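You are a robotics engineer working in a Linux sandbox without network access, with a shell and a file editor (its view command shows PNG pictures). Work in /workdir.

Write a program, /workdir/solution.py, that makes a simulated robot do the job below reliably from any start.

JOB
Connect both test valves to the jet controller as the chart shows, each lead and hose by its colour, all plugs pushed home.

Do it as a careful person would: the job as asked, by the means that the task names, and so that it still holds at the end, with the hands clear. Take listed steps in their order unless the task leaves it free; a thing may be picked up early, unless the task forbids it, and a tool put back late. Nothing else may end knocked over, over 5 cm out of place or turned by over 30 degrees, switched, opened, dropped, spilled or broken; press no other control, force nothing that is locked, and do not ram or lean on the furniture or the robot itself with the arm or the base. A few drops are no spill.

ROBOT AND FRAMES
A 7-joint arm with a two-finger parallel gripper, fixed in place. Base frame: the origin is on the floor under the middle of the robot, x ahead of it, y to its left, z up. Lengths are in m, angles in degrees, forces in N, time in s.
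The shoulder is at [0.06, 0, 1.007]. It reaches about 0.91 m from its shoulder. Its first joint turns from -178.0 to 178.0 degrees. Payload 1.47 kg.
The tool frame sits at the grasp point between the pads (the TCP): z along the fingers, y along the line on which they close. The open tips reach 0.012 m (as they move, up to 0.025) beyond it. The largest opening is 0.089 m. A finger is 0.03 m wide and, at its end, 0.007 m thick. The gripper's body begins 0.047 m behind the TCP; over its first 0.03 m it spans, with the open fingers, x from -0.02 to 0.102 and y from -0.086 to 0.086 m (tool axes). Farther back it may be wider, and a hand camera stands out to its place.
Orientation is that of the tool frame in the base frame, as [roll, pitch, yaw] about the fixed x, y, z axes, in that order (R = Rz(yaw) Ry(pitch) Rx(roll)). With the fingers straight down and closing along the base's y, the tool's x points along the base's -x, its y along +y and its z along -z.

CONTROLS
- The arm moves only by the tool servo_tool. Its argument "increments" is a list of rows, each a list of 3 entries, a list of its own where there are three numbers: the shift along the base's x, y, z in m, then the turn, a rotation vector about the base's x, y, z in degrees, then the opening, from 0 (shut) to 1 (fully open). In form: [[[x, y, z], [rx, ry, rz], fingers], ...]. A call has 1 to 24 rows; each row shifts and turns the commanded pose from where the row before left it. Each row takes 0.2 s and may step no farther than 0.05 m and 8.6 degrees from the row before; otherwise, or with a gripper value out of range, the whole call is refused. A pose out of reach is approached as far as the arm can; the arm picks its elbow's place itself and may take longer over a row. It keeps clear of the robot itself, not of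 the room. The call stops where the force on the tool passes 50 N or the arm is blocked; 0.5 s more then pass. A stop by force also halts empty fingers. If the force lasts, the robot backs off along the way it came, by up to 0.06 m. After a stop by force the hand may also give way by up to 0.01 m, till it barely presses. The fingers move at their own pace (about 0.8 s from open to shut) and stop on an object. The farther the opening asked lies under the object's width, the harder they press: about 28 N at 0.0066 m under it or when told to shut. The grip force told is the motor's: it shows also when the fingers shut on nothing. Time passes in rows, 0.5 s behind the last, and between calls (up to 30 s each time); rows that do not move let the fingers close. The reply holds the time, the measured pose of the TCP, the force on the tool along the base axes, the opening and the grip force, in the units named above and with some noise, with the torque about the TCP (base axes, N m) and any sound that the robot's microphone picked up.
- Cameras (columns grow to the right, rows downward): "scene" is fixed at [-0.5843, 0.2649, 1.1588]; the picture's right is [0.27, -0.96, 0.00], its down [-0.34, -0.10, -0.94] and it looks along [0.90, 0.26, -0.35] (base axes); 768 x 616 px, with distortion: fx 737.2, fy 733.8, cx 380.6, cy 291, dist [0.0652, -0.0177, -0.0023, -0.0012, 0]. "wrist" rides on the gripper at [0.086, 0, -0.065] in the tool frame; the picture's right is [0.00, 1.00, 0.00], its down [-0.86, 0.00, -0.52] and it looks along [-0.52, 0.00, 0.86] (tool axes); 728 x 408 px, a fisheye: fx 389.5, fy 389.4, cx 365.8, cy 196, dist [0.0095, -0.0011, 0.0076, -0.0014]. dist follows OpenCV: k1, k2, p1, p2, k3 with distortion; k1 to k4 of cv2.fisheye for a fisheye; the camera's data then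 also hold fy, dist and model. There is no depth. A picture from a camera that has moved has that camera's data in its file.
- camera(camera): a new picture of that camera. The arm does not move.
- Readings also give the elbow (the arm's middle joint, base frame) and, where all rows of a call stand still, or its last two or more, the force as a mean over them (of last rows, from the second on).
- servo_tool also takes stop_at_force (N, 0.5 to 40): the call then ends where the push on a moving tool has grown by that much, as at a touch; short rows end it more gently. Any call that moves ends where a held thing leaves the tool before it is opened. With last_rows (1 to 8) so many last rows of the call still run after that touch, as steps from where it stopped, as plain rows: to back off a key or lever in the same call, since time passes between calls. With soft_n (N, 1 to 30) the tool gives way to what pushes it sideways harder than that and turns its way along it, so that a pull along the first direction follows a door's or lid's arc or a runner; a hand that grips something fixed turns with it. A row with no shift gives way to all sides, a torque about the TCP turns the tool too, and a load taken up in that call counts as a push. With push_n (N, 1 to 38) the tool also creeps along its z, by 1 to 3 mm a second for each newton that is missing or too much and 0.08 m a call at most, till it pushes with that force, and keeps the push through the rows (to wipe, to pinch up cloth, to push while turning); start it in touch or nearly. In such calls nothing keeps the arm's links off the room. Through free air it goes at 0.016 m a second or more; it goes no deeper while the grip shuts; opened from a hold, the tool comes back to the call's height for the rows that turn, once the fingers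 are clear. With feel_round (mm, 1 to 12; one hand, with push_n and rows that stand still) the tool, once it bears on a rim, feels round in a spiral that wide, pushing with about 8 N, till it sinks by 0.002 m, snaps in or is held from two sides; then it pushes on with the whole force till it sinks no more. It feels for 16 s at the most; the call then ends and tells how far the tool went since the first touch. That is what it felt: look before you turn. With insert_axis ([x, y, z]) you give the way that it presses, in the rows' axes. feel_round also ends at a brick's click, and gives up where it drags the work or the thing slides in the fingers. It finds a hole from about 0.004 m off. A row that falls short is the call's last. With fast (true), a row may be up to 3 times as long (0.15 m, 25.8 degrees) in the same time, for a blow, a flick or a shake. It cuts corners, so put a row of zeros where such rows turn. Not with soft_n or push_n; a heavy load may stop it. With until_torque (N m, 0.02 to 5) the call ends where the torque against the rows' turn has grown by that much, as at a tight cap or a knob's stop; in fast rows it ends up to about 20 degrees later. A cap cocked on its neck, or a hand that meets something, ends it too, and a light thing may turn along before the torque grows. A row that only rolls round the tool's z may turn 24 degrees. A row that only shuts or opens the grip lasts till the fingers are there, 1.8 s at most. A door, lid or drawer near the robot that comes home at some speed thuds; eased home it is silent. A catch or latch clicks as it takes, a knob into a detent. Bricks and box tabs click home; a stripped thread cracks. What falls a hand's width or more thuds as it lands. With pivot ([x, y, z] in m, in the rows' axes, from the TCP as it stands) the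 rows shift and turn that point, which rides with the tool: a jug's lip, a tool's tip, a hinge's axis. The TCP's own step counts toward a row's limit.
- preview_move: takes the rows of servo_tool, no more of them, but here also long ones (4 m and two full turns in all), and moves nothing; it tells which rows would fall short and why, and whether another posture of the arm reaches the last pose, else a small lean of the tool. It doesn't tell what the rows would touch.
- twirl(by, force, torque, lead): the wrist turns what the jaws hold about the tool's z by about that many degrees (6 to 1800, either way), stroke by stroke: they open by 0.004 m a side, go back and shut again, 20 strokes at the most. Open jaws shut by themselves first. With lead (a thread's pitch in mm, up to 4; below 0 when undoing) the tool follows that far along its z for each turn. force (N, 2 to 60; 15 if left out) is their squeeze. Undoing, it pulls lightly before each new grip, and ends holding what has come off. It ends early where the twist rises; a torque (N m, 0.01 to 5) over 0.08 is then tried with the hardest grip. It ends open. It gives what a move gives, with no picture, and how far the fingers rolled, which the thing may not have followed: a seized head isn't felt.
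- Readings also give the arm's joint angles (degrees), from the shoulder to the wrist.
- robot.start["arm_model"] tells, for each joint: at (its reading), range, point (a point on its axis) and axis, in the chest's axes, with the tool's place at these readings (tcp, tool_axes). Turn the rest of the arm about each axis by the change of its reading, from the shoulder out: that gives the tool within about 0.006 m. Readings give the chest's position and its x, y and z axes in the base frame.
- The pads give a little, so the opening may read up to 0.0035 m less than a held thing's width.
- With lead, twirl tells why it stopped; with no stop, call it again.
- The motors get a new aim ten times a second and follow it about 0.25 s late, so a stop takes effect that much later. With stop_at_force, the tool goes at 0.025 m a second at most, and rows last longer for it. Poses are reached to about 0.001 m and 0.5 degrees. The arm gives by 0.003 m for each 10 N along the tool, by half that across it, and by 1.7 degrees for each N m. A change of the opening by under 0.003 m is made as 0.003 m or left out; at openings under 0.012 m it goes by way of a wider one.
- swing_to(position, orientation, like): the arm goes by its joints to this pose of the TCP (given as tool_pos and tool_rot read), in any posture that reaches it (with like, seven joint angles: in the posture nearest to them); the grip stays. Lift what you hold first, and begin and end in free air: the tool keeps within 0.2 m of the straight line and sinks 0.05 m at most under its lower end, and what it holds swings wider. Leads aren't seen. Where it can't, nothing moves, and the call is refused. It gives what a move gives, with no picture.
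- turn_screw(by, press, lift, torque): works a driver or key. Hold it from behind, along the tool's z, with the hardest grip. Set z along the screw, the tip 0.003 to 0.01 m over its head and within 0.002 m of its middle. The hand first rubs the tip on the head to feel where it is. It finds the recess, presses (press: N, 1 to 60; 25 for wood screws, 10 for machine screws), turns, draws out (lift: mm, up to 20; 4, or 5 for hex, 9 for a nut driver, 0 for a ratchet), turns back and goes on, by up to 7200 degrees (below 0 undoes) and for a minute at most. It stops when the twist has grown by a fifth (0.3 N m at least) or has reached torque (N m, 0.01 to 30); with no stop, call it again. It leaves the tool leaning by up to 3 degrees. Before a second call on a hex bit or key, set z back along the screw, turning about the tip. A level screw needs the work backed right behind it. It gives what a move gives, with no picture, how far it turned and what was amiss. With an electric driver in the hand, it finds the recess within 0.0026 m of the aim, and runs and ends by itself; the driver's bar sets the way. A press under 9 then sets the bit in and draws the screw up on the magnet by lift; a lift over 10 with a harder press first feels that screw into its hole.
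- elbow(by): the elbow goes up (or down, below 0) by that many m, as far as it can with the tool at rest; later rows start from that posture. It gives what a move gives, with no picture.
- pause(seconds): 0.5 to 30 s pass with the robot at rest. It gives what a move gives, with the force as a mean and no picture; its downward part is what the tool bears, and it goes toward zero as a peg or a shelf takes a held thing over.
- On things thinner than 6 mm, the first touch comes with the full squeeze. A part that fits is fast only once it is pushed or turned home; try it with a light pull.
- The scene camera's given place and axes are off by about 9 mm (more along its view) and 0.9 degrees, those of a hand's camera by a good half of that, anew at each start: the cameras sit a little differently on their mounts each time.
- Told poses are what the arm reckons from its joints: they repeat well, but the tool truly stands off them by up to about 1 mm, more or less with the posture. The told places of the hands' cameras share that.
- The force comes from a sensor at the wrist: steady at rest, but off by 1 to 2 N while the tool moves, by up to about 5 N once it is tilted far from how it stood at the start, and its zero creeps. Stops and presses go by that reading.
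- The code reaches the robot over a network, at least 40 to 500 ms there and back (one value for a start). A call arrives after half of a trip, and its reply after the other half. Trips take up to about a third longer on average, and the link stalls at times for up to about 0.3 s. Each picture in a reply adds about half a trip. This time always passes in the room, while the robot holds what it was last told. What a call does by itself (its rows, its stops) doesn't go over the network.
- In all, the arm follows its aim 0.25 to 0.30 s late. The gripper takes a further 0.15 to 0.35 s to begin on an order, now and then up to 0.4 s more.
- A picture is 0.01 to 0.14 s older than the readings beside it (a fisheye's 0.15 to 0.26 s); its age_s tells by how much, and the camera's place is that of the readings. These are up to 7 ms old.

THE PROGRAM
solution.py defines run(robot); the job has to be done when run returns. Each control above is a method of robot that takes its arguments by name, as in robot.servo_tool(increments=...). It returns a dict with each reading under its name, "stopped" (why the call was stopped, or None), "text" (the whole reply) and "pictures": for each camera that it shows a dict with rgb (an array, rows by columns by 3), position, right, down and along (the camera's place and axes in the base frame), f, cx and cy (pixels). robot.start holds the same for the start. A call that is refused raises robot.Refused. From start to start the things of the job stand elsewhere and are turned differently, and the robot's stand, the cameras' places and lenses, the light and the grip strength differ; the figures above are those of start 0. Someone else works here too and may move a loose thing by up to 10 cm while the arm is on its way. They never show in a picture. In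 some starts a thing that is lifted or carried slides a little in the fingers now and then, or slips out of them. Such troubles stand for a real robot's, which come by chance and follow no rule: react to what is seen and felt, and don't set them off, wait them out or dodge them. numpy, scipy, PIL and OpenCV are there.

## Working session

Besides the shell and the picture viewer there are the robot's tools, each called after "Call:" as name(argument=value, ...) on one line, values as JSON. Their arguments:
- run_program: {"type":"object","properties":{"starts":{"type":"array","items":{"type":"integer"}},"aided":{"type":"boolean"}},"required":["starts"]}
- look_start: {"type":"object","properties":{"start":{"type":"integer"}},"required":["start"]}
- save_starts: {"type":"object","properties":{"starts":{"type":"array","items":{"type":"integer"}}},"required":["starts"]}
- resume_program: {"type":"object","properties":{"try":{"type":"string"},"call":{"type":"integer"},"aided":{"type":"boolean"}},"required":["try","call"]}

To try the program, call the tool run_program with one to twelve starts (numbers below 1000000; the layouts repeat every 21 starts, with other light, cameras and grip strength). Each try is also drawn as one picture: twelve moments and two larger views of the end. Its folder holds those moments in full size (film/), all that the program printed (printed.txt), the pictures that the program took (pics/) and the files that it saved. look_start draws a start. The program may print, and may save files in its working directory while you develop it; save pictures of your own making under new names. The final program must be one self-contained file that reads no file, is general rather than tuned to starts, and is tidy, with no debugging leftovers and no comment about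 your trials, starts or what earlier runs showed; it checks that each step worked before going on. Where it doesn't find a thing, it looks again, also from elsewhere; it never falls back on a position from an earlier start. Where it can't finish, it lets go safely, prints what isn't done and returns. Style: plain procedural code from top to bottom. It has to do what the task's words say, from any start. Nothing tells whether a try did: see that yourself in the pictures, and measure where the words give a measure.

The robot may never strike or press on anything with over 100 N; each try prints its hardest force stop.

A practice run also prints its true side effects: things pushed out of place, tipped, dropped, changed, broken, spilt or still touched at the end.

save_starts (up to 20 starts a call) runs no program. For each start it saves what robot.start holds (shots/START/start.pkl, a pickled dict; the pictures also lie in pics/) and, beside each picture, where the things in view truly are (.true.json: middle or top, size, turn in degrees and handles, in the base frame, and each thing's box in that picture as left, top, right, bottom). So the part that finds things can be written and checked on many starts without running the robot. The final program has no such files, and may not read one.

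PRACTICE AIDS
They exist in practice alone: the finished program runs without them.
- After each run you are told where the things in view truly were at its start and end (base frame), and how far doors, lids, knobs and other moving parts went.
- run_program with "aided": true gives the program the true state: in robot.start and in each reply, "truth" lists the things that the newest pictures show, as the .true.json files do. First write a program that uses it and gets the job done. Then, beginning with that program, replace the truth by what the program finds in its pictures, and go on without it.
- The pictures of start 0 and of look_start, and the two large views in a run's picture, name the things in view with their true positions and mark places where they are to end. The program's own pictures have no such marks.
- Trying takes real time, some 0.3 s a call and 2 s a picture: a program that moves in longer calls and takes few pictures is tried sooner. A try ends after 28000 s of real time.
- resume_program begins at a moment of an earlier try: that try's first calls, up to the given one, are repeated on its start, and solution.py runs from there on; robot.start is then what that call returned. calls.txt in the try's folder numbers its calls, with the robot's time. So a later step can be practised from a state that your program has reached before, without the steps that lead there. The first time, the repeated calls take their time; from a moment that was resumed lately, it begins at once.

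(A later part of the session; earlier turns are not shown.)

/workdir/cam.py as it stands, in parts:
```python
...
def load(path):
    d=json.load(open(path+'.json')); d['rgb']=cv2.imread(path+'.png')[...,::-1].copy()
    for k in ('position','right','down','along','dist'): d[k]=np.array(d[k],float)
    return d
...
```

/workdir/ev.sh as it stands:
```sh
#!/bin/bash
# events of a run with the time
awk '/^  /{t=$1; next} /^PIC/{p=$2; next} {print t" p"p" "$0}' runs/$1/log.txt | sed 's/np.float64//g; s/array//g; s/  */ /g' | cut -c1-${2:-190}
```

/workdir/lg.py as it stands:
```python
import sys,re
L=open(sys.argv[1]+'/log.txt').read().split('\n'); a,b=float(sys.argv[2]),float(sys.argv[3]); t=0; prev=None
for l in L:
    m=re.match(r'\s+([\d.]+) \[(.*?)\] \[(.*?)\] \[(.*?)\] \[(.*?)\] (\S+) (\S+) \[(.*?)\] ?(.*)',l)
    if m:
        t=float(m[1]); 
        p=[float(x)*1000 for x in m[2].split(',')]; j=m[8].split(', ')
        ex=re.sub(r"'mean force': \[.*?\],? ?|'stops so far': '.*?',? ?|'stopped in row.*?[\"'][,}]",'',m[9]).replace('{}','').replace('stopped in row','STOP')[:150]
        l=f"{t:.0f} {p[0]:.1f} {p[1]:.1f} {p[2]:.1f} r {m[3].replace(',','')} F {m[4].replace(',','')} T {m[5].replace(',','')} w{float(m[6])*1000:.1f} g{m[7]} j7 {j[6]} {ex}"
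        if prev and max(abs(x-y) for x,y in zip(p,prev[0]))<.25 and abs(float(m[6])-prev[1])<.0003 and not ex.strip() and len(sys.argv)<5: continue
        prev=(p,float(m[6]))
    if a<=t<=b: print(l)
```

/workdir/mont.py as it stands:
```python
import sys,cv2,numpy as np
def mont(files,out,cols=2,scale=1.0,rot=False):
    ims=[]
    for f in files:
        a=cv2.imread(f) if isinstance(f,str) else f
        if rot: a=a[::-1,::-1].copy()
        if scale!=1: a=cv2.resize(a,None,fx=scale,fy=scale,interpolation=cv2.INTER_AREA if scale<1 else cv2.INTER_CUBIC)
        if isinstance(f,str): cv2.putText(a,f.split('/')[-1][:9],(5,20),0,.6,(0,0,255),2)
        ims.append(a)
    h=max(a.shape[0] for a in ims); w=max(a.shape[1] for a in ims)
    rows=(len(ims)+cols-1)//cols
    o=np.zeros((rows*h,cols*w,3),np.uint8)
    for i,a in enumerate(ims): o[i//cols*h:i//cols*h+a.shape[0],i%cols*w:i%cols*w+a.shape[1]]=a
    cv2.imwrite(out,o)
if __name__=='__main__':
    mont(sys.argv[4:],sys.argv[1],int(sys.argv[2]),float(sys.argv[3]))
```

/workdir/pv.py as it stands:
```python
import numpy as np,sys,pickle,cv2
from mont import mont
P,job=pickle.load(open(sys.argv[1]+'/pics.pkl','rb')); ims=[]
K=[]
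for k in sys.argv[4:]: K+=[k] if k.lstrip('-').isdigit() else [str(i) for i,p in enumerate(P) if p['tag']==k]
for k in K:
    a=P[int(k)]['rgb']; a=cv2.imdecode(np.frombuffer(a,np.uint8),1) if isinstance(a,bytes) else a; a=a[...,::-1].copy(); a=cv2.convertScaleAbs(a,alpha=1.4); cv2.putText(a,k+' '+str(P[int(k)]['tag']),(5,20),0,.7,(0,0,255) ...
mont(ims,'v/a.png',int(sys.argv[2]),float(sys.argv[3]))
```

```bash
cd /workdir; ./ev.sh 016_start3 150 | grep -v "^.* gap\|touch\|pressed\|felt" | head -90; grep -n "PINCH" -A8 runs/016_start3/log.txt | grep -i "stop\|force on" | cut -c1-150
```

```text
29.7 p7 adjust [ 4.8 -0.9 -5.4] [-0.18 -0.44 -0.25] 90.02 [0.2499 0.5846 0.7867 0.2497 0.5847 0.7867 0.2497 0.5847 0.7867] rms 0.3 [4, 3, 7, 4, 7, 4, 
32.5 p7 CONNECT green VALVE B AIR
35.6 p8 FOUND green [(0.87, [0.156, -0.146, 0.007], 339), (0.82, [-0.278, -0.043, 0.007], 168)]
42.0 p10 measured green 0.98 [-0.0299, 0.5431, 0.7484, 168.0, 2.75] ('err(al,ac,z)', [0.1, 0.4, 0.8], 'yaw', -2.0, 'tilt', 90, 2.8)
42.0 p10 plan (([-0.01051153, 0.53329887, 0.76959535]), ([168., 0., 15.]), 0.018)
50.3 p10 grasp [168. 0. 15.] depth 4.0
51.9 p10 held [-0.0207 0.0205 0.0518]
54.4 p10 LAY [-0.123 -0.1 0. ] [90.02199086 45. 0. ]
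74.4 p11 in hand -0.3 [-20.7 20.5 0.1] ([-20.0, 0.8, 22.6], 93)
88.2 p11 HOME VALVE B AIR snap 3.7 [ 1. -24. 1.]
93.7 p11 CONNECT green AIR 2
96.6 p12 FOUND green [(0.87, [-0.122, -0.167, 0.007], 179)]
103.0 p14 measured green 0.98 [0.1263, 0.4179, 0.7485, 179.75, 3.0] ('err(al,ac,z)', [0.7, 0.1, 0.8], 'yaw', 0.8, 'tilt', 90, 3.0)
103.0 p14 plan (([0.14729342, 0.4178573 , 0.76625609]), ([179.75, 0. , 0. ]), 0.022)
108.4 p14 grasp [180. 0. 0.] depth 4.2
110.1 p14 held [-0.0215 0.0205 -0. ]
118.7 p15 in hand -0.1 [-21.5 20.5 -0. ] ([-20.4, 0.1, 23.0], 90)
135.8 p15 HOME AIR 2 snap 3.8 [ 0. -30. -0.]
141.0 p15 CONNECT black VALVE B TRIG
143.5 p16 FOUND black [(0.82, [-0.145, -0.136, 0.007], 196), (0.8, [0.333, -0.063, 0.007], 5), (0.56, [0.61, 0.007, 0.007], 66), (0.4, [0.575, -0.093,
150.6 p18 measured black 0.87 [0.1019, 0.4497, 0.7458, 196.0, 4.75] ('err(al,ac,z)', [1.8, 0.5, -2.2], 'yaw', -2.0, 'tilt', 90, 4.8)
150.6 p18 plan (([0.12206145, 0.4555238 , 0.76625609]), ([196., 0., 0.]), 0.022)
156.3 p18 grasp [196. 0. 0.] depth 7.7
157.8 p18 held [-0.0219 0.0168 0.3002]
165.2 p18 LAY [-0.202 -0.13 0. ] [105.02199086 45. 0. ]
187.0 p19 in hand 0.2 [-21.9 16.8 0.3] ([-20.0, 0.4, 18.6], 90)
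196.5 p19 HOME VALVE B TRIG snap 3.4 [ -5. -32. 4.]
201.8 p19 CONNECT black TRIG 2
204.5 p20 FOUND black [(0.75, [-0.196, -0.03, 0.007], 160), (0.47, [0.612, 0.006, 0.007], 60), (0.38, [0.604, -0.07, 0.007], 80), (0.36, [-0.603, -0.0
210.8 p22 measured black 0.86 [0.052, 0.556, 0.7461, 161.5, 1.25] ('err(al,ac,z)', [1.6, 0.3, -1.1], 'yaw', 1.5, 'tilt', 90, 1.2)
210.8 p22 plan None
219.9 p24 PINCH black (([1.11800548e-01, 5.32612207e-01, 7.45692467e-01, 1.62000000e+02,
226.7 p24 TROUBLE it slipped out of the fingers
230.5 p24 CONNECT black TRIG 2
233.6 p25 FOUND black [(0.69, [-0.196, -0.03, 0.007], 159), (0.42, [0.61, 0.008, 0.007], 66), (0.38, [0.605, -0.072, 0.007], 80), (0.36, [-0.603, -0.0
239.9 p27 measured black 0.88 [0.0528, 0.5568, 0.7477, 158.0, 2.0] ('err(al,ac,z)', [1.1, 0.1, 0.3], 'yaw', -2.0, 'tilt', 90, 2.0)
239.9 p27 plan None
249.1 p29 PINCH black (([1.17801316e-01, 5.30614510e-01, 7.45692467e-01, 1.61167858e+02,
256.3 p29 TROUBLE it slipped out of the fingers
260.1 p29 CONNECT black TRIG 2
263.1 p30 FOUND black [(0.71, [-0.196, -0.03, 0.007], 160), (0.53, [0.609, 0.008, 0.007], 66), (0.41, [0.574, -0.08, 0.007], 179), (0.35, [0.574, -0.1
269.3 p32 measured black 0.88 [0.0526, 0.557, 0.7482, 158.0, 2.75] ('err(al,ac,z)', [1.3, 0.0, 0.6], 'yaw', -2.0, 'tilt', 90, 2.8)
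269.3 p32 plan None
278.1 p34 PINCH black (([1.09800548e-01, 5.32611439e-01, 7.45692467e-01, 1.61031477e+02,
285.2 p34 TROUBLE it slipped out of the fingers
289.0 p34 CONNECT black TRIG 2
292.1 p35 FOUND black [(0.69, [-0.195, -0.03, 0.007], 159), (0.46, [0.609, 0.01, 0.007], 66), (0.39, [0.605, -0.071, 0.007], 80), (0.38, [-0.603, -0.0
298.4 p37 measured black 0.89 [0.0526, 0.5572, 0.7475, 157.75, 3.75] ('err(al,ac,z)', [1.5, -0.1, -0.3], 'yaw', -2.2, 'tilt', 90, 3.8)
298.4 p37 plan None
307.6 p39 PINCH black (([1.11800548e-01, 5.32612207e-01, 7.45692467e-01, 1.62000000e+02,
314.5 p39 TROUBLE it slipped out of the fingers
318.2 p39 CONNECT black TRIG 2
321.3 p40 FOUND black [(0.73, [-0.195, -0.03, 0.007], 158), (0.46, [0.613, 0.008, 0.007], 60), (0.39, [0.575, -0.093, 0.007], 193), (0.33, [-0.604, -0
327.7 p42 measured black 0.85 [0.0526, 0.5571, 0.7473, 158.25, 2.75] ('err(al,ac,z)', [1.4, -0.1, -0.3], 'yaw', -1.8, 'tilt', 90, 2.7)
327.7 p42 plan None
336.5 p44 PINCH black (([1.15801316e-01, 5.30613742e-01, 7.45692467e-01, 1.62000000e+02,
347.4 p44 TROUBLE it slipped out of the fingers
351.0 p44 CONNECT yellow TRIG 1
354.1 p45 FOUND yellow [(0.72, [0.233, -0.147, 0.007], 352), (0.69, [-0.156, -0.021, 0.007], 155)]
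360.2 p47 measured yellow 0.9 [0.0936, 0.5652, 0.7473, 154.25, -0.75] ('err(al,ac,z)', [0.5, 0.2, 0.5], 'yaw', 0.2, 'tilt', 90, -0.7)
360.2 p47 plan (([0.11152532, 0.55143944, 0.77048333]), ([154.25, 6. , 12. ]), 0.018)
367.0 p47 grasp [154. 6. 12.] depth 3.6
368.6 p47 held [-0.019 0.0231 -5.9534]
374.4 p47 LAY [-0.387 -0.13 0. ] [135.02199086 45. 0. ]
393.0 p48 in hand -0.2 [-19. 23.1 -6. ] ([-18.7, 0.4, 23.5], 90)
407.1 p48 HOME TRIG 1 snap 4.0 [ -0. -34. 4.]
412.6 p48 CONNECT yellow VALVE A TRIG
415.2 p49 FOUND yellow [(0.68, [-0.371, -0.021, 0.007], 146)]
421.5 p51 measured yellow 0.97 [-0.1233, 0.5661, 0.7483, 145.25, 0.75] ('err(al,ac,z)', [0.5, 0.0, 1.1], 'yaw', 0.2, 'tilt', 90, 0.7)
421.5 p51 plan (([-0.10605158, 0.55412557, 0.76625609]), ([145.25, 0. , 0. ]), 0.022)
427.3 p51 grasp [145. 0. 0.] depth 7.6
428.9 p51 held [-0.0214 0.017 -0.0001]
435.8 p52 in hand 0.0 [-21.4 17. -0. ] ([-19.9, 0.4, 19.7], 91)
449.5 p52 HOME VALVE A TRIG snap 4.1 [ 2. -39. 7.]
455.1 p52 CONNECT blue AIR 1
458.1 p53 FOUND blue [(0.85, [0.244, -0.207, 0.007], -4), (0.85, [-0.274, -0.183, 0.007], 174)]
464.5 p55 measured blue 0.98 [-0.0259, 0.4027, 0.7477, 173.5, -0.5] ('err(al,ac,z)', [1.0, -0.2, 0.8], 'yaw', -0.5, 'tilt', 90, -0.5)
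464.5 p55 plan (([-0.00501632, 0.40032541, 0.76625609]), ([173.5, 0. , 0. ]), 0.022)
470.8 p55 grasp [174. 0. 0.] depth 7.7
472.3 p55 held [-0.0215 0.0169 0.001 ]
478.1 p55 LAY [-0.394 -0.13 0. ] [135.02199086 45. 0. ]
498.6 p56 in hand -0.2 [-21.5 16.9 0. ] ([-20.7, 0.1, 18.9], 95)
516.0 p56 HOME AIR 1 snap 4.1 [ -2. -40. 5.]
521.5 p56 CONNECT blue VALVE A AIR
524.1 p57 FOUND blue [(0.78, [-0.396, -0.069, 0.007], 160)]
530.4 p59 measured blue 0.98 [-0.1481, 0.5171, 0.7479, 161.25, -0.75] ('err(al,ac,z)', [0.8, -0.0, 1.1], 'yaw', 0.2, 'tilt', 90, -0.7)
530.4 p59 plan (([-0.12820565, 0.51039546, 0.76625609]), ([161.25, 0. , 0. ]), 0.022)
536.6 p59 grasp [161. 0. 0.] depth 7.6
538.2 p59 held [-0.0211 0.017 0.1 ]
546.5 p60 in hand -0.4 [-21.1 17. 0.1] ([-19.4, 0.0, 18.3], 90)
178-   225.1 [0.1121, 0.532, 0.7777] [179.9, -0.1, -18.0] [0.1, 0.5, 0.3] [-0.06, 0.02, -0.01] 0.022 0.0 [70.5, 28.7, 14.7, 112.9, -11.1, 39.8, 110.0]
202-   254.3 [0.1137, 0.5327, 0.7776] [-179.9, -5.8, -18.9] [0.1, 0.3, 0.4] [-0.05, 0.01, -0.02] 0.0216 0.1 [72.8, 29.5, 14.2, 111.0, -18.6, 43.1, 118
226-   283.6 [0.1105, 0.5326, 0.7766] [179.8, -0.2, -19.2] [-0.3, 0.7, 0.4] [-0.11, -0.03, -0.01] 0.022 0.1 [70.9, 28.9, 14.5, 112.7, -11.2, 40.0, 111
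250-   313.0 [0.112, 0.5336, 0.7779] [-180.0, -0.1, -17.7] [0.0, 0.1, 0.8] [-0.03, 0.0, -0.01] 0.0224 0.0 [69.3, 29.0, 16.1, 112.7, -12.2, 39.9, 110.5
275-   345.8 [0.1156, 0.5307, 0.7766] [-179.8, -0.4, -17.7] [-0.1, -0.4, 1.0] [0.0, -0.02, -0.01] 0.022 0.0 [68.0, 28.9, 16.9, 113.3, -13.4, 39.5, 111
493-   602.4 [0.1082, 0.5311, 0.7658] [-179.9, 0.1, -25.0] [-0.3, -0.3, 0.8] [0.03, -0.03, 0.0] 0.0216 0.1 [77.5, 29.2, 7.6, 113.7, -6.0, 37.4, 113.9]
605-   740.7 [0.1734, 0.4724, 0.7672] [173.7, 0.2, -100.0] [-0.3, 0.5, 0.4] [-0.08, -0.05, 0.01] 0.022 0.1 [64.7, 22.6, 10.0, 124.6, 4.5, 33.6, 170.2]
608-   745.2 [0.1793, 0.4764, 0.8345] [174.1, 0.4, -99.2] [0.1, 5.9, -4.0] [-0.04, 0.02, 0.02] 0.0041 28.6 [63.9, 14.9, 10.3, 122.1, 4.8, 43.7, 169.6]
609-   746.5 [0.179, 0.4774, 0.8371] [174.1, 0.4, -99.2] [-0.1, 6.7, -4.9] [-0.01, 0.02, 0.02] 0.0041 28.1 [63.9, 14.7, 10.4, 121.7, 4.7, 44.2, 169.7]
691-   874.0 [0.1783, 0.4193, 0.7657] [-180.0, 0.0, -21.3] [0.1, 0.1, 0.6] [-0.02, 0.01, 0.0] 0.0216 0.1 [67.6, 15.3, 6.4, 136.2, -3.5, 28.6, 98.1] st
```

```bash
cd /workdir; ./ev.sh 016_start8 150 | grep -v "^.* gap\|touch\|pressed\|felt" | head -70; grep -n "50" runs/016_start8/log.txt | grep -i "passed\|over 50\|50 N" | cut -c1-400
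```

```text
29.0 p7 adjust [ 0.6 -2.3 -5.6] [-0.2 0.13 0.8 ] 89.87 [0.2016 0.5346 0.7856 0.2015 0.5346 0.7856 0.2015 0.5351 0.7854] rms 0.52 [4, 2, 7, 3, 7, 5, 3]
31.6 p7 CONNECT green VALVE B AIR
34.7 p8 FOUND green [(0.87, [-0.057, -0.255, 0.007], 234), (0.73, [0.327, -0.113, 0.007], -6)]
43.4 p10 measured green 0.92 [0.1422, 0.2791, 0.7469, 235.25, -2.25] ('err(al,ac,z)', [0.1, 0.0, 1.4], 'yaw', 11.2, 'tilt', 87, -2.2)
43.4 p10 plan (([0.15595299, 0.29896344, 0.76852102]), ([235.25, 18. , 0. ]), 0.022)
50.0 p10 grasp [235. 18. 0.] depth 3.2
51.6 p10 held [-1.61000e-02 2.79000e-02 -1.83001e+01]
53.8 p10 LAY [-0.123 -0.12 0. ] [104.87273472 45. 0. ]
79.5 p11 in hand 0.3 [-16.1 27.9 -18.3] ([-15.4, 1.0, 25.0], 87)
99.8 p11 HOME VALVE B AIR snap 4.0 [ -1. -36. 0.]
105.8 p11 CONNECT green AIR 2
108.7 p12 FOUND green [(0.79, [-0.121, -0.155, 0.007], 174)]
114.9 p14 measured green 0.96 [0.0792, 0.3775, 0.7496, 176.25, 2.5] ('err(al,ac,z)', [-1.1, -0.8, 2.1], 'yaw', -1.8, 'tilt', 90, 2.5)
114.9 p14 plan (([0.10056422, 0.37612872, 0.76547926]), ([176.25 , 1.52806859, 0. ]), 0.022)
120.7 p14 grasp [176. 2. 0.] depth 4.0
122.4 p14 held [-0.0213 0.0207 0.2281]
130.3 p15 in hand 0.7 [-21.3 20.7 0.2] ([-21.5, 1.3, 22.6], 88)
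152.0 p15 HOME AIR 2 snap 4.3 [ -1. -26. -1.]
157.2 p15 CONNECT black VALVE B TRIG
159.7 p16 FOUND black [(0.82, [-0.157, -0.141, 0.007], 171), (0.76, [0.328, -0.156, 0.007], -1), (0.53, [0.599, -0.131, 0.007], 261), (0.49, [-0.572, 
166.0 p18 measured black 0.93 [0.0419, 0.3931, 0.7474, 171.0, 1.75] ('err(al,ac,z)', [0.3, -0.2, 0.0], 'yaw', -2.0, 'tilt', 90, 1.8)
166.0 p18 plan (([0.06264951, 0.38985996, 0.765088 ]), ([171., 0., 0.]), 0.022)
171.7 p18 grasp [171. 0. 0.] depth 6.7
173.2 p18 held [-0.0209 0.0179 0.0007]
179.1 p18 LAY [-0.202 -0.14 0. ] [104.87273472 45. 0. ]
200.6 p19 in hand 1.3 [-20.9 17.9 0. ] ([-21.2, 1.1, 18.7], 90)
213.4 p19 HOME VALVE B TRIG snap 3.6 [ -4. -34. 4.]
218.8 p19 CONNECT black TRIG 2
221.5 p20 FOUND black [(0.81, [-0.204, -0.108, 0.007], 165), (0.58, [-0.604, -0.051, 0.007], 100), (0.53, [-0.592, -0.13, 0.007], 288), (0.53, [0.595,
227.6 p22 measured black 0.83 [-0.0049, 0.4265, 0.7487, 165.0, 6.75] ('err(al,ac,z)', [-0.4, -0.6, 0.3], 'yaw', -3.0, 'tilt', 90, 6.8)
227.6 p22 plan (([0.01524165, 0.42110881, 0.765088 ]), ([165., 0., 0.]), 0.022)
233.2 p22 grasp [165. 0. 0.] depth 3.5
234.7 p22 held [-0.021 0.0213 -0.4007]
242.7 p23 in hand 3.5 [-21. 21.3 -0.4] ([-20.9, 0.6, 22.3], 92)
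263.0 p23 HOME TRIG 2 snap 2.9 [ -1. -33. 4.]
268.3 p23 CONNECT yellow TRIG 1
270.9 p24 FOUND yellow [(0.77, [-0.276, -0.111, 0.007], 188), (0.73, [0.132, -0.043, 0.007], 9)]
277.6 p26 measured yellow 0.95 [-0.0766, 0.4224, 0.7471, 190.75, -1.75] ('err(al,ac,z)', [-0.3, -0.6, 0.4], 'yaw', -1.2, 'tilt', 90, -1.8)
277.6 p26 plan (([-0.05594835, 0.42633699, 0.765088 ]), ([190.75, 0. , 0. ]), 0.022)
283.9 p26 grasp [191. 0. 0.] depth 6.8
285.6 p26 held [-0.0215 0.0177 0.1 ]
290.2 p26 LAY [-0.387 -0.08 0. ] [164.87273472 45. 0. ]
309.0 p27 in hand -0.3 [-21.5 17.7 0.1] ([-21.3, 0.6, 18.8], 90)
321.9 p27 HOME TRIG 1 snap 3.8 [ -1. -35. 5.]
327.0 p27 CONNECT yellow VALVE A TRIG
329.6 p28 FOUND yellow [(0.69, [-0.37, -0.09, 0.007], 163)]
335.7 p30 measured yellow 0.95 [-0.17, 0.4448, 0.7474, 163.25, 3.5] ('err(al,ac,z)', [-0.4, -0.5, -0.3], 'yaw', -0.8, 'tilt', 90, 3.5)
335.7 p30 plan (([-0.1498769, 0.4387588, 0.765088 ]), ([163.25, 0. , 0. ]), 0.022)
341.0 p30 grasp [163. 0. 0.] depth 6.6
342.6 p30 held [-0.0216 0.0178 0.0001]
349.9 p31 in hand -0.4 [-21.6 17.8 0. ] ([-20.0, 0.8, 18.4], 90)
360.1 p31 HOME VALVE A TRIG snap 4.0 [ 2. -36. 8.]
365.3 p31 CONNECT blue AIR 1
368.3 p32 FOUND blue [(0.88, [0.196, -0.205, 0.007], -5), (0.83, [-0.322, -0.17, 0.007], 174)]
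375.2 p34 measured blue 0.96 [-0.123, 0.3647, 0.7477, 175.25, 2.25] ('err(al,ac,z)', [0.1, -0.7, 0.2], 'yaw', -0.8, 'tilt', 90, 2.2)
375.2 p34 plan (([-0.10210402, 0.3629305 , 0.765088 ]), ([175.25, 0. , 0. ]), 0.022)
381.0 p34 grasp [175. 0. 0.] depth 6.6
382.5 p34 held [-0.0218 0.018 -0.1 ]
386.4 p34 LAY [-0.394 -0.07 0. ] [164.87273472 45. 0. ]
407.8 p35 in hand -0.1 [-21.8 18. -0.1] ([-21.0, 0.8, 18.5], 90)
420.4 p35 HOME AIR 1 snap 4.4 [ -0. -22. -0.]
425.5 p35 CONNECT blue VALVE A AIR
428.0 p36 FOUND blue [(0.76, [-0.395, -0.106, 0.007], 162)]
434.1 p38 measured blue 0.97 [-0.1957, 0.4282, 0.7476, 163.25, 3.0] ('err(al,ac,z)', [-0.6, -1.0, -0.0], 'yaw', -0.8, 'tilt', 90, 3.0)
434.1 p38 plan (([-0.17528508, 0.42308225, 0.76599638]), ([163.25, 0. , -3. ]), 0.022)
439.7 p38 grasp [163. 0. -3.] depth 5.9
441.4 p38 held [-0.0205 0.0186 0.1117]
449.4 p39 in hand 0.1 [-20.5 18.6 0.1] ([-19.4, 0.9, 19.7], 90)
468.6 p39 HOME VALVE A AIR 0.2 [ 0. -44. 12.]
492.5 p40 HOME VALVE A AIR 4.1 [ 1. -43. 11.]
377:   469.6 [0.0173, 0.4915, 0.7838] [167.8, -2.0, -89.9] [0.5, -3.2, 0.9] [0.09, -0.03, 0.0] 0.0076 27.7 [81.3, 22.3, 10.1, 121.4, 13.3, 39.2, 170.2] stopped in row 2: the force on the tool passed its limit at 50 N (the readings are from af {'heard': 'snap', 'stops so far': '1, the hardest at 50 N', 'stopped in row 2': 'the force on the tool passed its limit at 50 N (the readings are from after 
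378:   471.1 [0.0173, 0.4918, 0.7835] [167.8, -2.0, -89.9] [-0.1, -0.1, 0.1] [0.01, -0.01, 0.0] 0.0221 0.1 [81.2, 22.5, 10.1, 121.2, 13.3, 39.2, 170.2]  {'mean force': [0.17, -1.4, 0.38], 'stops so far': '1, the hardest at 50 N'}
379:   472.8 [0.0402, 0.4956, 0.89] [168.1, 0.2, -90.0] [-0.3, 0.2, 0.0] [-0.04, -0.05, 0.02] 0.0223 0.0 [78.5, 10.4, 9.6, 118.1, 12.9, 52.6, 170.0]  {'stops so far': '1, the hardest at 50 N'}
380:   474.8 [0.0245, 0.4994, 0.9009] [179.8, -0.3, -75.6] [-0.1, -0.1, 0.0] [0.01, -0.02, 0.02] 0.0888 0.2 [83.4, 10.3, 11.1, 115.8, -2.3, 54.5, 171.3]  {'mean force': [-0.06, -0.09, 0.09], 'stops so far': '1, the hardest at 50 N'}
383:   476.5 [0.042, 0.483, 0.8987] [168.1, 0.2, -90.1] [-0.2, -0.2, 0.2] [0.01, -0.04, 0.0] 0.0216 0.1 [78.0, 7.4, 9.8, 120.4, 13.4, 53.3, 169.6]  {'stops so far': '1, the hardest at 50 N'}
384:   481.9 [0.0188, 0.4842, 0.7853] [168.1, 0.2, -89.9] [-0.2, 0.1, 0.1] [-0.02, -0.03, 0.02] 0.0216 0.1 [80.0, 20.1, 11.5, 125.1, 13.8, 35.6, 169.4]  {'stops so far': '1, the hardest at 50 N'}
385:   482.8 [0.0191, 0.4846, 0.7857] [167.8, -0.4, -90.5] [-0.1, 0.1, 0.0] [-0.01, -0.01, 0.02] 0.0216 0.0 [79.9, 20.4, 11.4, 124.5, 14.0, 36.5, 169.8]  {'stops so far': '1, the hardest at 50 N'}
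386:   484.5 [0.0185, 0.4846, 0.7857] [167.8, -0.4, -90.4] [-1.9, -0.1, 0.0] [-0.02, -0.01, 0.04] 0.006 26.7 [79.9, 20.4, 11.4, 124.5, 14.0, 36.5, 169.8]  {'mean force': [-1.0, -0.16, -0.02], 'stops so far': '1, the hardest at 50 N'}
387:   486.8 [0.0174, 0.4894, 0.7837] [167.8, -2.1, -90.0] [0.6, -33.2, 2.4] [0.05, -0.03, -0.01] 0.0072 27.9 [80.4, 22.3, 11.0, 121.6, 12.8, 39.2, 170.7]  {'mean force': [0.01, -27.55, 5.3], 'stops so far': '1, the hardest at 50 N'}
388:   489.1 [0.0172, 0.4909, 0.7845] [167.8, -2.5, -89.9] [0.3, -36.8, 2.5] [0.04, -0.05, 0.0] 0.0076 28.1 [80.4, 22.7, 10.9, 120.8, 12.6, 40.0, 170.9]  {'mean force': [-0.02, -36.18, 2.56], 'stops so far': '1, the hardest at 50 N'}
389:   490.2 [0.0172, 0.4909, 0.7845] [167.8, -2.5, -89.9] [0.3, -39.1, 5.5] [0.12, -0.03, 0.0] 0.0076 28.0 [80.4, 22.7, 10.9, 120.7, 12.5, 40.1, 170.9]  {'stops so far': '1, the hardest at 50 N'}
390:   491.4 [0.0172, 0.491, 0.7845] [167.8, -2.6, -89.9] [1.0, -41.2, 8.2] [0.15, -0.06, -0.01] 0.0076 28.2 [80.5, 22.8, 10.8, 120.6, 12.4, 40.3, 171.1]  {'stops so far': '1, the hardest at 50 N'}
391:   492.5 [0.0172, 0.4911, 0.7844] [167.8, -2.7, -89.9] [1.0, -43.3, 11.0] [0.24, -0.02, -0.04] 0.0076 27.7 [80.5, 22.9, 10.8, 120.4, 12.4, 40.4, 171.1]  {'stops so far': '1, the hardest at 50 N'}
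393:   494.0 [0.0174, 0.4913, 0.7854] [167.8, -4.6, -89.6] [-1.5, -22.2, -8.4] [-0.11, -0.05, 0.0] 0.0076 28.1 [80.7, 23.6, 10.5, 118.5, 11.7, 43.4, 171.7]  {'stops so far': '1, the hardest at 50 N'}
394:   495.9 [0.0174, 0.4913, 0.7855] [167.8, -4.5, -89.6] [-0.1, -0.2, 0.0] [0.03, -0.02, 0.0] 0.0221 0.1 [80.7, 23.5, 10.5, 118.8, 11.8, 43.2, 171.6]  {'mean force': [-0.42, -0.49, 0.08], 'stops so far': '1, the hardest at 50 N'}
395:   497.7 [0.0414, 0.5157, 0.9038] [168.0, 2.3, -90.5] [-0.2, 0.0, 0.0] [-0.01, -0.03, 0.01] 0.0221 0.0 [77.9, 11.5, 10.3, 114.8, 12.7, 52.6, 170.7]  {'stops so far': '1, the hardest at 50 N'}
396:   500.9 [0.4069, 0.4979, 0.9004] [-179.7, -0.2, -90.1] [-0.3, -0.2, -0.3] [0.02, -0.05, 0.01] 0.0883 0.1 [57.5, 29.8, -2.9, 87.6, 1.2, 62.7, 144.5]  {'mean force': [0.13, -0.01, -0.06], 'stops so far': '1, the hardest at 50 N'}
400:   503.0 [0.2504, 0.4971, 0.901] [179.8, -0.2, -90.2] [0.0, 0.1, -0.2] [-0.02, -0.01, 0.01] 0.0883 0.1 [67.8, 15.8, 1.3, 108.2, -0.2, 56.4, 159.3]  {'mean force': [-0.52, -0.09, -0.02], 'stops so far': '1, the hardest at 50 N'}
404:   505.0 [0.1518, 0.4979, 0.9006] [-179.9, 0.0, -90.0] [-0.1, -0.3, -0.1] [0.04, -0.02, 0.02] 0.0883 0.0 [74.3, 11.0, 5.6, 114.9, -1.5, 54.1, 170.6]  {'mean force': [-0.51, -0.14, -0.06], 'stops so far': '1, the hardest at 50 N'}
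408:   507.2 [0.0031, 0.4993, 0.9] [-179.9, 0.1, -73.1] [0.0, -0.1, 0.0] [0.0, 0.0, 0.01] 0.0883 0.1 [82.6, 10.6, 14.6, 115.9, -3.4, 53.8, 172.1]  {'mean force': [-0.44, -0.18, 0.0], 'stops so far': '1, the hardest at 50 N'}
412:   510.3 [0.2012, 0.3444, 1.1014] [179.8, -5.8, -90.0] [-0.3, -0.1, -0.1] [0.0, -0.04, 0.01] 0.0883 0.0 [70.5, -15.4, -1.3, 109.9, -2.2, 91.1, 159.3]  {'mean force': [0.05, -0.46, 0.16], 'stops so far': '1, the hardest at 50 N'}
```

```bash
cd /workdir; cat m4.py; cat lay.py | head -40; ls v | head -50; ls shots | head -30; cat mock.py | head -60
```

```text
def run(robot):
    job = begin(robot)
    top = np.array([.15, .40, 1.10])
    travel(job, top, (130, 0, 0))
    travel(job, np.array([-.05, .45, 1.0]), (180, 0, 0))
    travel(job, top, (90, -6, 0))
    print(job["reply"]["joint angles"], job["reply"]["t"])
    r = robot.swing_to(position=job["reply"]["tool_pos"], orientation=job["reply"]["tool_rot"], like=[30, 0, 50, 100, 0, 85, 167]); note(job, r)
    print(job["reply"]["joint angles"], job["reply"]["t"], job["place"])
    square_elbow(job)
    print(job["reply"]["joint angles"], job["reply"]["t"], job["place"])
    first = True
    for y in (.36, .40, .44, .48, .52):
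        for lean in (0, 12, 24):
            o = ""
            for x in (-.26, -.23, -.20, -.17, -.14):
                o += " |"
                for h in (155, 180):
                    a = np.array((h, lean, 0.)); g = np.array([x + .02, y, .766]); ab = g - hand_axes(*a)[:, 2] * .115
                    rows = []; p, A = job["place"], job["axes"]
                    for k in range(1, 5):
                        q = job["place"] + (ab - job["place"]) * k / 4; B = hand_axes(*(job["angles"] + (a - job["angles"]) * k / 4))
                        rows.append([(q - p).tolist(), Rotation.from_matrix(B @ A.T).as_rotvec(degrees=True).tolist(), 1.0]); p, A = q, B
                    rows.append([(g - p).tolist(), [0, 0, 0], 1.0])
                    r = robot.preview_move(increments=rows)
                    log(x, y, h, lean, {k: v for k, v in r.items() if k != "pictures"})
                    o += " ." if "short" not in r["text"] or "no row" in r["text"].lower() else " X"
            print(y, lean, o)
import json,glob,numpy as np,pickle
def layout(s):
    T={}
    for f in glob.glob(f'/workdir/shots/{s}/pics/*.true.json'):
        for t in json.load(open(f)): T[(t['name'],tuple(t.get('centre',[0])))]=t
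    return list(T.values())
if __name__=='__main__':
    print(sorted({t['name'] for t in layout(0)}))
    print([t for t in layout(0) if 'plug' not in t['name'] and 'lead' not in t['name'] and 'hose' not in t['name']][:5])
a.png
sc0.png
sc1.png
sc2.png
sc3.png
sc4.png
wr.png
0
1
10
11
12
13
14
15
16
17
18
19
2
3
4
5
6
7
8
9
import sys,json,pickle,numpy as np,glob,builtins
from scipy.spatial.transform import Rotation as Rot
import kin
ROWS={0:(.25,.585),1:(.25,.585),2:(.25,.635),3:(.25,.585),4:(.25,.535),5:(.3,.535),6:(.35,.585),7:(.15,.635),8:(.2,.535),9:(.15,.635),10:(.35,.535),11:(.25,.535),12:(.15,.535),13:(.25,.585),14:(.3,.535),15:(.15,.535),16:(.3,.585),17:(.2,.585),18:(.2,.635),19:(.3,.585)}
def trial(s,verbose=False):
    g={}; exec(compile(open('solution.py').read(),'solution.py','exec'),g)
    L=[]; g['log']=lambda *a:(L.append(a), print(*a) if verbose and a[0]!='  ' else None); g['save']=lambda j:0
    T=json.load(open(f'shots/{s}/pics/000_scene.true.json'))['things']; mid=np.array([*ROWS[s],.785]); plugs={}
    for col in g['CHART']:
        P=sorted([t for t in T if col in t['name'] and 'plug' in t['name']],key=lambda t:t['centre'][0]); plugs[col]=[]
        for k,t in enumerate(P):
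            h=(t['yaw']+90)%180; h=h if (np.cos(np.radians(h))<0)==(k==0) else h+180
            plugs[col].append(np.array([*(t['centre']+g['level'](h)*.012),h,0.]))
    class R:
        class Refused(Exception): pass
        start=pickle.load(open(f'shots/{s}/start.pkl','rb'))
        p=np.array(start['tool_pos']); M=Rot.from_euler('xyz',start['tool_rot'],degrees=True); t=0; w=.089; path=[]; held=None; pics=0
        def rep(self,**k): return dict(t=self.t,tool_pos=self.p.tolist(),tool_rot=self.M.as_euler('xyz',degrees=True).tolist(),ft_force=[0,0,0.],grip_width=self.w,gripper_force=28,stopped=None,**k)
        def servo_tool(self,increments,**o):
            assert 1<=len(increments)<=24; k={}; json.dumps([increments,o])
            for d,r,f in increments:
                assert np.linalg.norm(d)<=.05 and np.linalg.norm(r)<=8.6,(d,r)
                self.p=self.p+d; self.M=Rot.from_rotvec(r,degrees=True)*self.M; self.t+=max(.2,np.linalg.norm(d)/.025 if 'stop_at_force' in o else 0)
                w=f*.089
                if f==0:
                    if self.w>.015:
                        self.t+=.6; self.held=None
                        for col in plugs:
                            for i,q in enumerate(plugs[col]):
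                                if np.linalg.norm(q[:3]-self.p)<.035: self.held=col; plugs[col].pop(i); break
                    w=.0137 if self.held else .0074
                elif self.held:
                    col=self.held; self.held=None; self.t+=.6
                    if plugs[col]: plugs[col]=[np.array([mid[0]+g['SOCKETS'][g['CHART'][col][1]][1]-g['CABLE_LENGTHS'][col]+.07,mid[1]+[a[1][1] for a in L if a[0]=='LAY'][-1],.747,180,0])]
                self.w=w; self.path.append((self.t,self.p,self.M.as_matrix(),w,self.ang()))
            if o.get('push_n')==38: k['heard']='snap'
            self.t+=.8; return self.rep(**k)
        def ang(self):
            A=self.M.as_matrix(); best=None
            # M = Rz(h) Rx(-roll) Ry(-lean) A0
            h,ro,le=Rot.from_matrix(A@g['hand_axes'](0,0,0).T).as_euler('ZXY',degrees=True); self.h=getattr(self,'h',J['h0'])+g['wrap'](h-getattr(self,'h',J['h0'])); return np.array([self.h,-le,-ro])
        def camera(self,camera): self.t+=.5; self.pics+=1; return {}
    r=R(); J={}
    def fs(job):
        J['job']=job; J['h0']=job['angles'][0]; job['row']={'heading':90.,'origins':np.tile(mid,(3,1))}; g['move'](job,np.array([.26,.4,1.13]),(90,0,0))
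        for at,sw,le,di in g['SURVEY']: g['look_at'](job,mid+(at,0,0),90+sw,le,di)
    g.update(find_sockets=fs,look=lambda job:(r.camera('w'),{})[1],with_maps=lambda j,v,*k:v,band_shift=lambda v,c,f,a,w,re:.001 if re>.0085 else .005,plug_seen=lambda *a:True,crowding=lambda *a:[0.],square_elbow=lambda j:0,
      find_plugs=lambda j,v,c,m,h:[(.8,q.copy()) for q in plugs[c] if (np.abs(q[:2]-m[:2])<np.array(h)+.01).all()],refine_plug=lambda v,c,p,f:(.9,p.copy()),plug_scores=lambda v,c,P:np.full(len(P),.9))
    g['run'](r); job=J['job']; job['filled']=[]
    bad=[]; cl=(1,0)
    for t,p,M,w,ang in r.path:
        if not g['reachable'](p,ang,-.012): bad.append((round(t),np.round(p,2).tolist(),np.round(ang).tolist()))
        cl=min(cl,(round(g['clearance'](job,p,M,w),4),round(t)))
    print(s,'time',round(r.t),'pics',r.pics,'clear',cl,'bad',len(bad),bad[::max(1,len(bad)//3)][:4]); print('   ',[ (np.round(a[1]).tolist(),a[3]) for a in L if a[0]=='grasp' and np.abs(a[1][1:]).max()>0], sum(a==('plan',None) for a in L if a[0]=='plan' and a[1] is None))
for s in sys.argv[1:]: trial(int(s),len(sys.argv)==2)
```

```bash
cd /workdir; python3 pv.py runs/016_start7 2 1.0 8 12 16 20; ./ev.sh 016_start7 150 | grep -v "^.* gap\|touch\|pressed\|felt" | head -30; grep -n "" runs/016_start7/calls.txt | sed -n '95,150p' | cut -c1-100
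```

```text
28.6 p7 adjust [-3.7 -3.9 11.2] [ 0.02 -0.17 -0.39] 90.03 [0.1503 0.6343 0.7841 0.1504 0.6345 0.784 0.1503 0.6347 0.7839] rms 0.43 [4, 3, 7, 3, 7, 4, 
31.2 p7 CONNECT green VALVE B AIR
34.0 p8 FOUND green [(0.85, [-0.138, -0.09, 0.007], 183), (0.84, [0.309, -0.056, 0.007], 4)]
40.2 p10 measured green 0.97 [0.0124, 0.5449, 0.7471, 183.5, 1.0] ('err(al,ac,z)', [-0.3, 0.4, -0.1], 'yaw', -1.5, 'tilt', 90, 1.0)
40.2 p10 plan (([0.03333841, 0.54613998, 0.7635938 ]), ([183.5, 0. , 0. ]), 0.022)
46.0 p10 grasp [184. 0. 0.] depth 5.7
47.5 p10 held [-0.0213 0.0189 -0.101 ]
49.6 p10 LAY [-0.123 -0.12 0. ] [105.03118729 45. 0. ]
70.0 p11 in hand -1.5 [-21.3 18.9 -0.1] ([-21.7, -0.3, 17.8], 90)
103.1 p11 HOME VALVE B AIR snap 4.1 [ -3. -39. 4.]
108.1 p11 CONNECT green AIR 2
112.5 p12 SWING [57.9, 0.3, 21.9, 93.9, -2.4, 91.3, 159.4] [57.9, 0.3, 21.9, 93.9, -2.4, 91.3, 159.4]
112.5 p12 FOUND green [(0.85, [-0.117, -0.173, 0.007], 184)]
118.6 p14 measured green 0.98 [0.0332, 0.4622, 0.7473, 183.75, 3.75] ('err(al,ac,z)', [-0.2, 0.0, -0.5], 'yaw', -0.2, 'tilt', 90, 3.8)
118.6 p14 plan (([0.05416135, 0.46357304, 0.7635938 ]), ([183.75, 0. , 0. ]), 0.022)
123.9 p14 grasp [184. 0. 0.] depth 2.7
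125.3 p14 held [-0.0209 0.022 0.101 ]
133.1 p15 in hand 0.7 [-20.9 22. 0.1] ([-20.4, 0.5, 21.9], 90)
146.9 p15 HOME AIR 2 snap 4.2 [ -3. -39. 7.]
151.9 p15 CONNECT black VALVE B TRIG
154.4 p16 FOUND black [(0.83, [0.353, -0.136, 0.007], -2), (0.83, [-0.132, -0.147, 0.007], 181), (0.38, [-0.574, -0.144, 0.007], 365)]
160.5 p18 measured black 0.83 [0.018, 0.4889, 0.7469, 180.75, 7.25] ('err(al,ac,z)', [0.0, -0.0, -1.6], 'yaw', -2.2, 'tilt', 90, 7.2)
160.5 p18 plan (([0.03892519, 0.48914364, 0.7635938 ]), ([180.75, 0. , 0. ]), 0.022)
165.9 p18 grasp [181. 0. 0.] depth 5.7
167.6 p18 held [-0.0209 0.0189 0. ]
174.0 p18 LAY [-0.202 -0.13 0. ] [120.03118729 45. 0. ]
194.0 p19 in hand -0.0 [-20.9 18.9 0. ] ([-21.1, 0.1, 17.9], 90)
208.0 p19 HOME VALVE B TRIG snap 4.0 [ -5. -37. 5.]
213.2 p19 CONNECT black TRIG 2
217.3 p20 SWING [59.5, 0.1, 20.2, 94.2, -2.0, 91.1, 159.2] [59.5, 0.2, 20.2, 94.1, -2.1, 91.1, 159.2]
95:95 162.3 s servo_tool
96:96 164.0 s servo_tool
97:97 165.9 s servo_tool
98:98 167.6 s servo_tool
99:99 168.7 s servo_tool
100:100 169.8 s servo_tool
101:101 170.8 s servo_tool
102:102 171.9 s servo_tool
103:103 172.9 s servo_tool
104:104 174.0 s servo_tool
105:105 175.3 s servo_tool
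106:106 176.3 s servo_tool
107:107 177.4 s servo_tool
108:108 178.4 s servo_tool
109:109 179.5 s servo_tool
110:110 180.7 s servo_tool
111:111 186.2 s servo_tool
112:112 186.3 s camera
113:113 187.9 s servo_tool
114:114 189.5 s servo_tool
115:115 191.1 s servo_tool
116:116 192.7 s servo_tool
117:117 194.0 s servo_tool
118:118 194.1 s camera
119:119 195.1 s servo_tool
120:120 195.9 s servo_tool
121:121 196.8 s servo_tool
122:122 198.4 s servo_tool
123:123 200.1 s servo_tool
124:124 202.2 s servo_tool
125:125 203.2 s servo_tool
126:126 204.1 s servo_tool
127:127 205.8 s servo_tool
128:128 208.0 s servo_tool
129:129 209.5 s servo_tool
130:130 211.4 s servo_tool
131:131 213.2 s servo_tool
132:132 215.8 s servo_tool
133:133 215.9 s camera
134:134 217.3 s swing_to
135:135 220.0 s servo_tool
136:136 220.2 s camera
137:137 226.5 s servo_tool
138:138 229.4 s servo_tool
139:139 229.5 s camera
140:140 232.2 s servo_tool
141:141 232.4 s camera
142:142 234.0 s servo_tool
143:143 239.5 s servo_tool
144:144 243.9 s servo_tool
145:145 244.1 s camera
146:146 249.0 s swing_to
147:147 251.6 s servo_tool
148:148 251.7 s camera
149:149 257.4 s servo_tool
150:150 257.5 s camera
```

View /workdir/v/a.png

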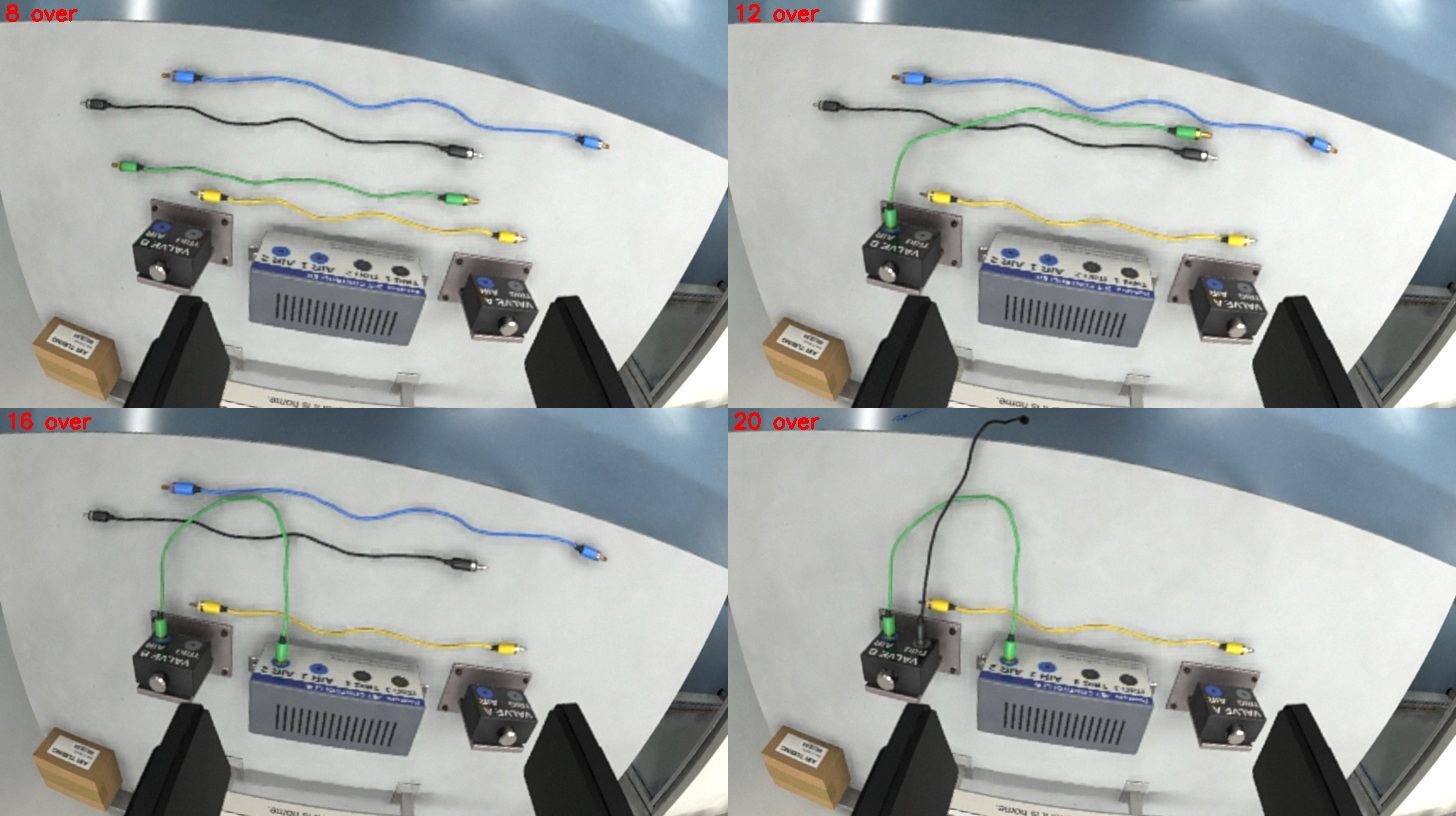

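```bash
cd /workdir; python3 -c "
import json
T=json.load(open('shots/7/pics/000_scene.true.json'))
print(T.keys())
for t in T['things']:
    if 'blue' in t['name'] or 'bench' in t['name']: print(t)
print([t['name'] for t in T['things']])
"; python3 lg.py runs/016_start7 165 195 | cut -c1-150; ls runs/016_start7/pics | head -60 | tr '\n' ' '
```

```text
dict_keys(['time_s', 'things'])
{'name': 'blue air hose', 'centre': [0.12, 0.448, 0.743], 'corners': [[0.344, 0.454, 0.747], [0.344, 0.454, 0.747], [-0.104, 0.439, 0.747], [-0.104, 0.439, 0.747]], 'top_z': 0.747, 'box': [315, 316, 549, 525]}
{'name': 'blue hose plug', 'centre': [-0.128, 0.438, 0.747], 'size': [0.014, 0.014, 0.052], 'yaw': 92.0, 'tilt': 90, 'foot_top_z': [0.74, 0.754], 'box': [278, 521, 316, 555]}
{'name': 'blue hose plug', 'centre': [0.368, 0.455, 0.747], 'size': [0.014, 0.014, 0.052], 'yaw': 92.0, 'tilt': 90, 'foot_top_z': [0.74, 0.754], 'box': [546, 297, 570, 318]}
['blue air hose', 'blue hose plug', 'blue hose plug', 'black trigger lead', 'black plug', 'black plug', 'green air hose', 'green hose plug', 'green hose plug', 'yellow trigger lead', 'yellow plug', 'yellow plug']
166 38.8 489.2 764.9 r -180.0 0.0 0.7 F 0.3 -0.1 0.9 T 0.01 0.01 0.0 w22.4 g0.0 j7 102.9 STOP 5: the force on the tool changed by as much as was asked
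grasp [181.   0.   0.] depth 5.7
168 38.8 489.1 764.9 r -180.0 0.0 0.7 F 0.1 -0.2 0.3 T 0.02 0.01 0.0 w13.6 g27.9 j7 102.9  
held [-0.0209  0.0189  0.    ]
169 38.5 488.6 826.7 r 179.9 0.1 0.8 F 0.6 -0.5 -0.2 T 0.06 0.08 0.0 w13.6 g28.0 j7 98.9  
170 39.1 489.1 889.7 r -180.0 0.0 0.7 F 0.2 -0.3 0.0 T 0.04 0.01 0.0 w13.6 g27.9 j7 95.8  
171 -30.3 489.5 888.6 r -180.0 4.6 0.5 F 0.0 0.0 0.2 T -0.01 -0.01 0.0 w13.6 g28.0 j7 99.9  
172 -98.3 489.6 889.8 r 180.0 10.2 0.3 F 0.6 0.2 0.1 T -0.01 0.06 0.0 w13.6 g27.9 j7 102.9  
173 -169.3 488.9 889.6 r -179.7 14.8 0.6 F 0.4 -0.1 0.1 T 0.02 0.02 -0.01 w13.6 g28.2 j7 107.5  
174 -236.8 489.2 888.4 r 179.8 20.2 -0.1 F 0.4 0.1 -0.2 T -0.02 0.04 0.0 w13.6 g28.1 j7 111.6  
LAY [-0.202 -0.13   0.   ] [120.03118729  45.           0.        ]
175 -210.1 497.5 949.3 r 179.9 24.2 -10.2 F 0.3 -0.2 0.3 T 0.01 0.01 -0.02 w13.6 g27.8 j7 112.7  
176 -182.4 507.4 1008.1 r 179.9 28.2 -19.9 F 0.5 0.9 0.0 T -0.11 0.01 0.04 w13.6 g27.6 j7 114.7  
177 -154.8 516.5 1068.7 r -180.0 32.6 -30.0 F 0.3 0.1 0.1 T -0.03 0.01 0.01 w13.6 g27.9 j7 118.7  
178 -128.6 525.0 1129.1 r -179.9 36.6 -39.8 F 0.4 -0.1 0.0 T 0.0 0.02 0.0 w13.6 g28.0 j7 125.5  
180 -100.6 535.2 1189.3 r 179.9 40.8 -50.1 F 0.0 0.3 0.3 T -0.04 -0.03 0.0 w13.6 g27.4 j7 133.9  
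181 -74.9 542.1 1249.3 r -179.7 45.2 -60.1 F 0.2 -0.1 -0.2 T 0.0 0.01 -0.01 w13.6 g27.3 j7 143.7  
186 -74.6 544.6 1183.6 r -179.8 45.2 -59.6 F 0.0 0.0 0.1 T -0.04 -0.02 -0.02 w13.6 g27.9 j7 137.3  
188 26.2 551.5 1107.2 r 179.6 33.5 -67.8 F -0.4 -0.3 -0.3 T 0.01 -0.04 -0.04 w13.6 g27.6 j7 141.5  {'heard': 'thud'}
190 130.3 556.7 1030.9 r -179.8 22.4 -74.8 F 0.1 -0.2 -0.3 T 0.01 0.02 -0.01 w13.6 g28.1 j7 148.5  
191 231.1 563.9 954.2 r -179.8 11.5 -82.6 F 0.2 -0.3 -0.3 T 0.01 0.02 0.0 w13.6 g28.0 j7 156.6  
193 333.5 569.9 877.1 r 179.8 -0.3 -90.1 F -0.1 -0.2 -0.3 T 0.0 0.0 0.0 w13.6 g27.7 j7 160.3  
194 333.2 587.9 802.9 r 179.9 0.0 -89.6 F 0.2 -0.8 -0.5 T 0.08 0.04 -0.01 w13.6 g27.7 j7 161.1  
PIC 19 hand
in hand -0.0 [-20.9  18.9   0. ] ([-21.1, 0.1, 17.9], 90)
000_scene.json 000_scene.png 000_wrist.json 000_wrist.png 004_wrist.json 004_wrist.png 007_wrist.json 007_wrist.png 009_wrist.json 009_wrist.png 012_wrist.json 012_wrist.png 014_wrist.json 014_wrist.png 017_wrist.json 017_wrist.png 019_wrist.json 019_wrist.png 022_wrist.json 022_wrist.png 026_wrist.json 026_wrist.png 028_wrist.json 028_wrist.png 031_wrist.json 031_wrist.png 048_scene.json 048_scene.png 055_wrist.json 055_wrist.png 077_wrist.json 077_wrist.png 080_wrist.json 080_wrist.png 083_wrist.json 083_wrist.png 096_wrist.json 096_wrist.png 112_wrist.json 112_wrist.png 115_wrist.json 115_wrist.png 117_wrist.json 117_wrist.png 137_scene.json 137_scene.png 143_wrist.json 143_wrist.png 160_wrist.json 160_wrist.png 164_wrist.json 164_wrist.png 168_wrist.json 168_wrist.png 171_wrist.json 171_wrist.png 175_wrist.json 175_wrist.png 179_wrist.json 179_wrist.png 
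```

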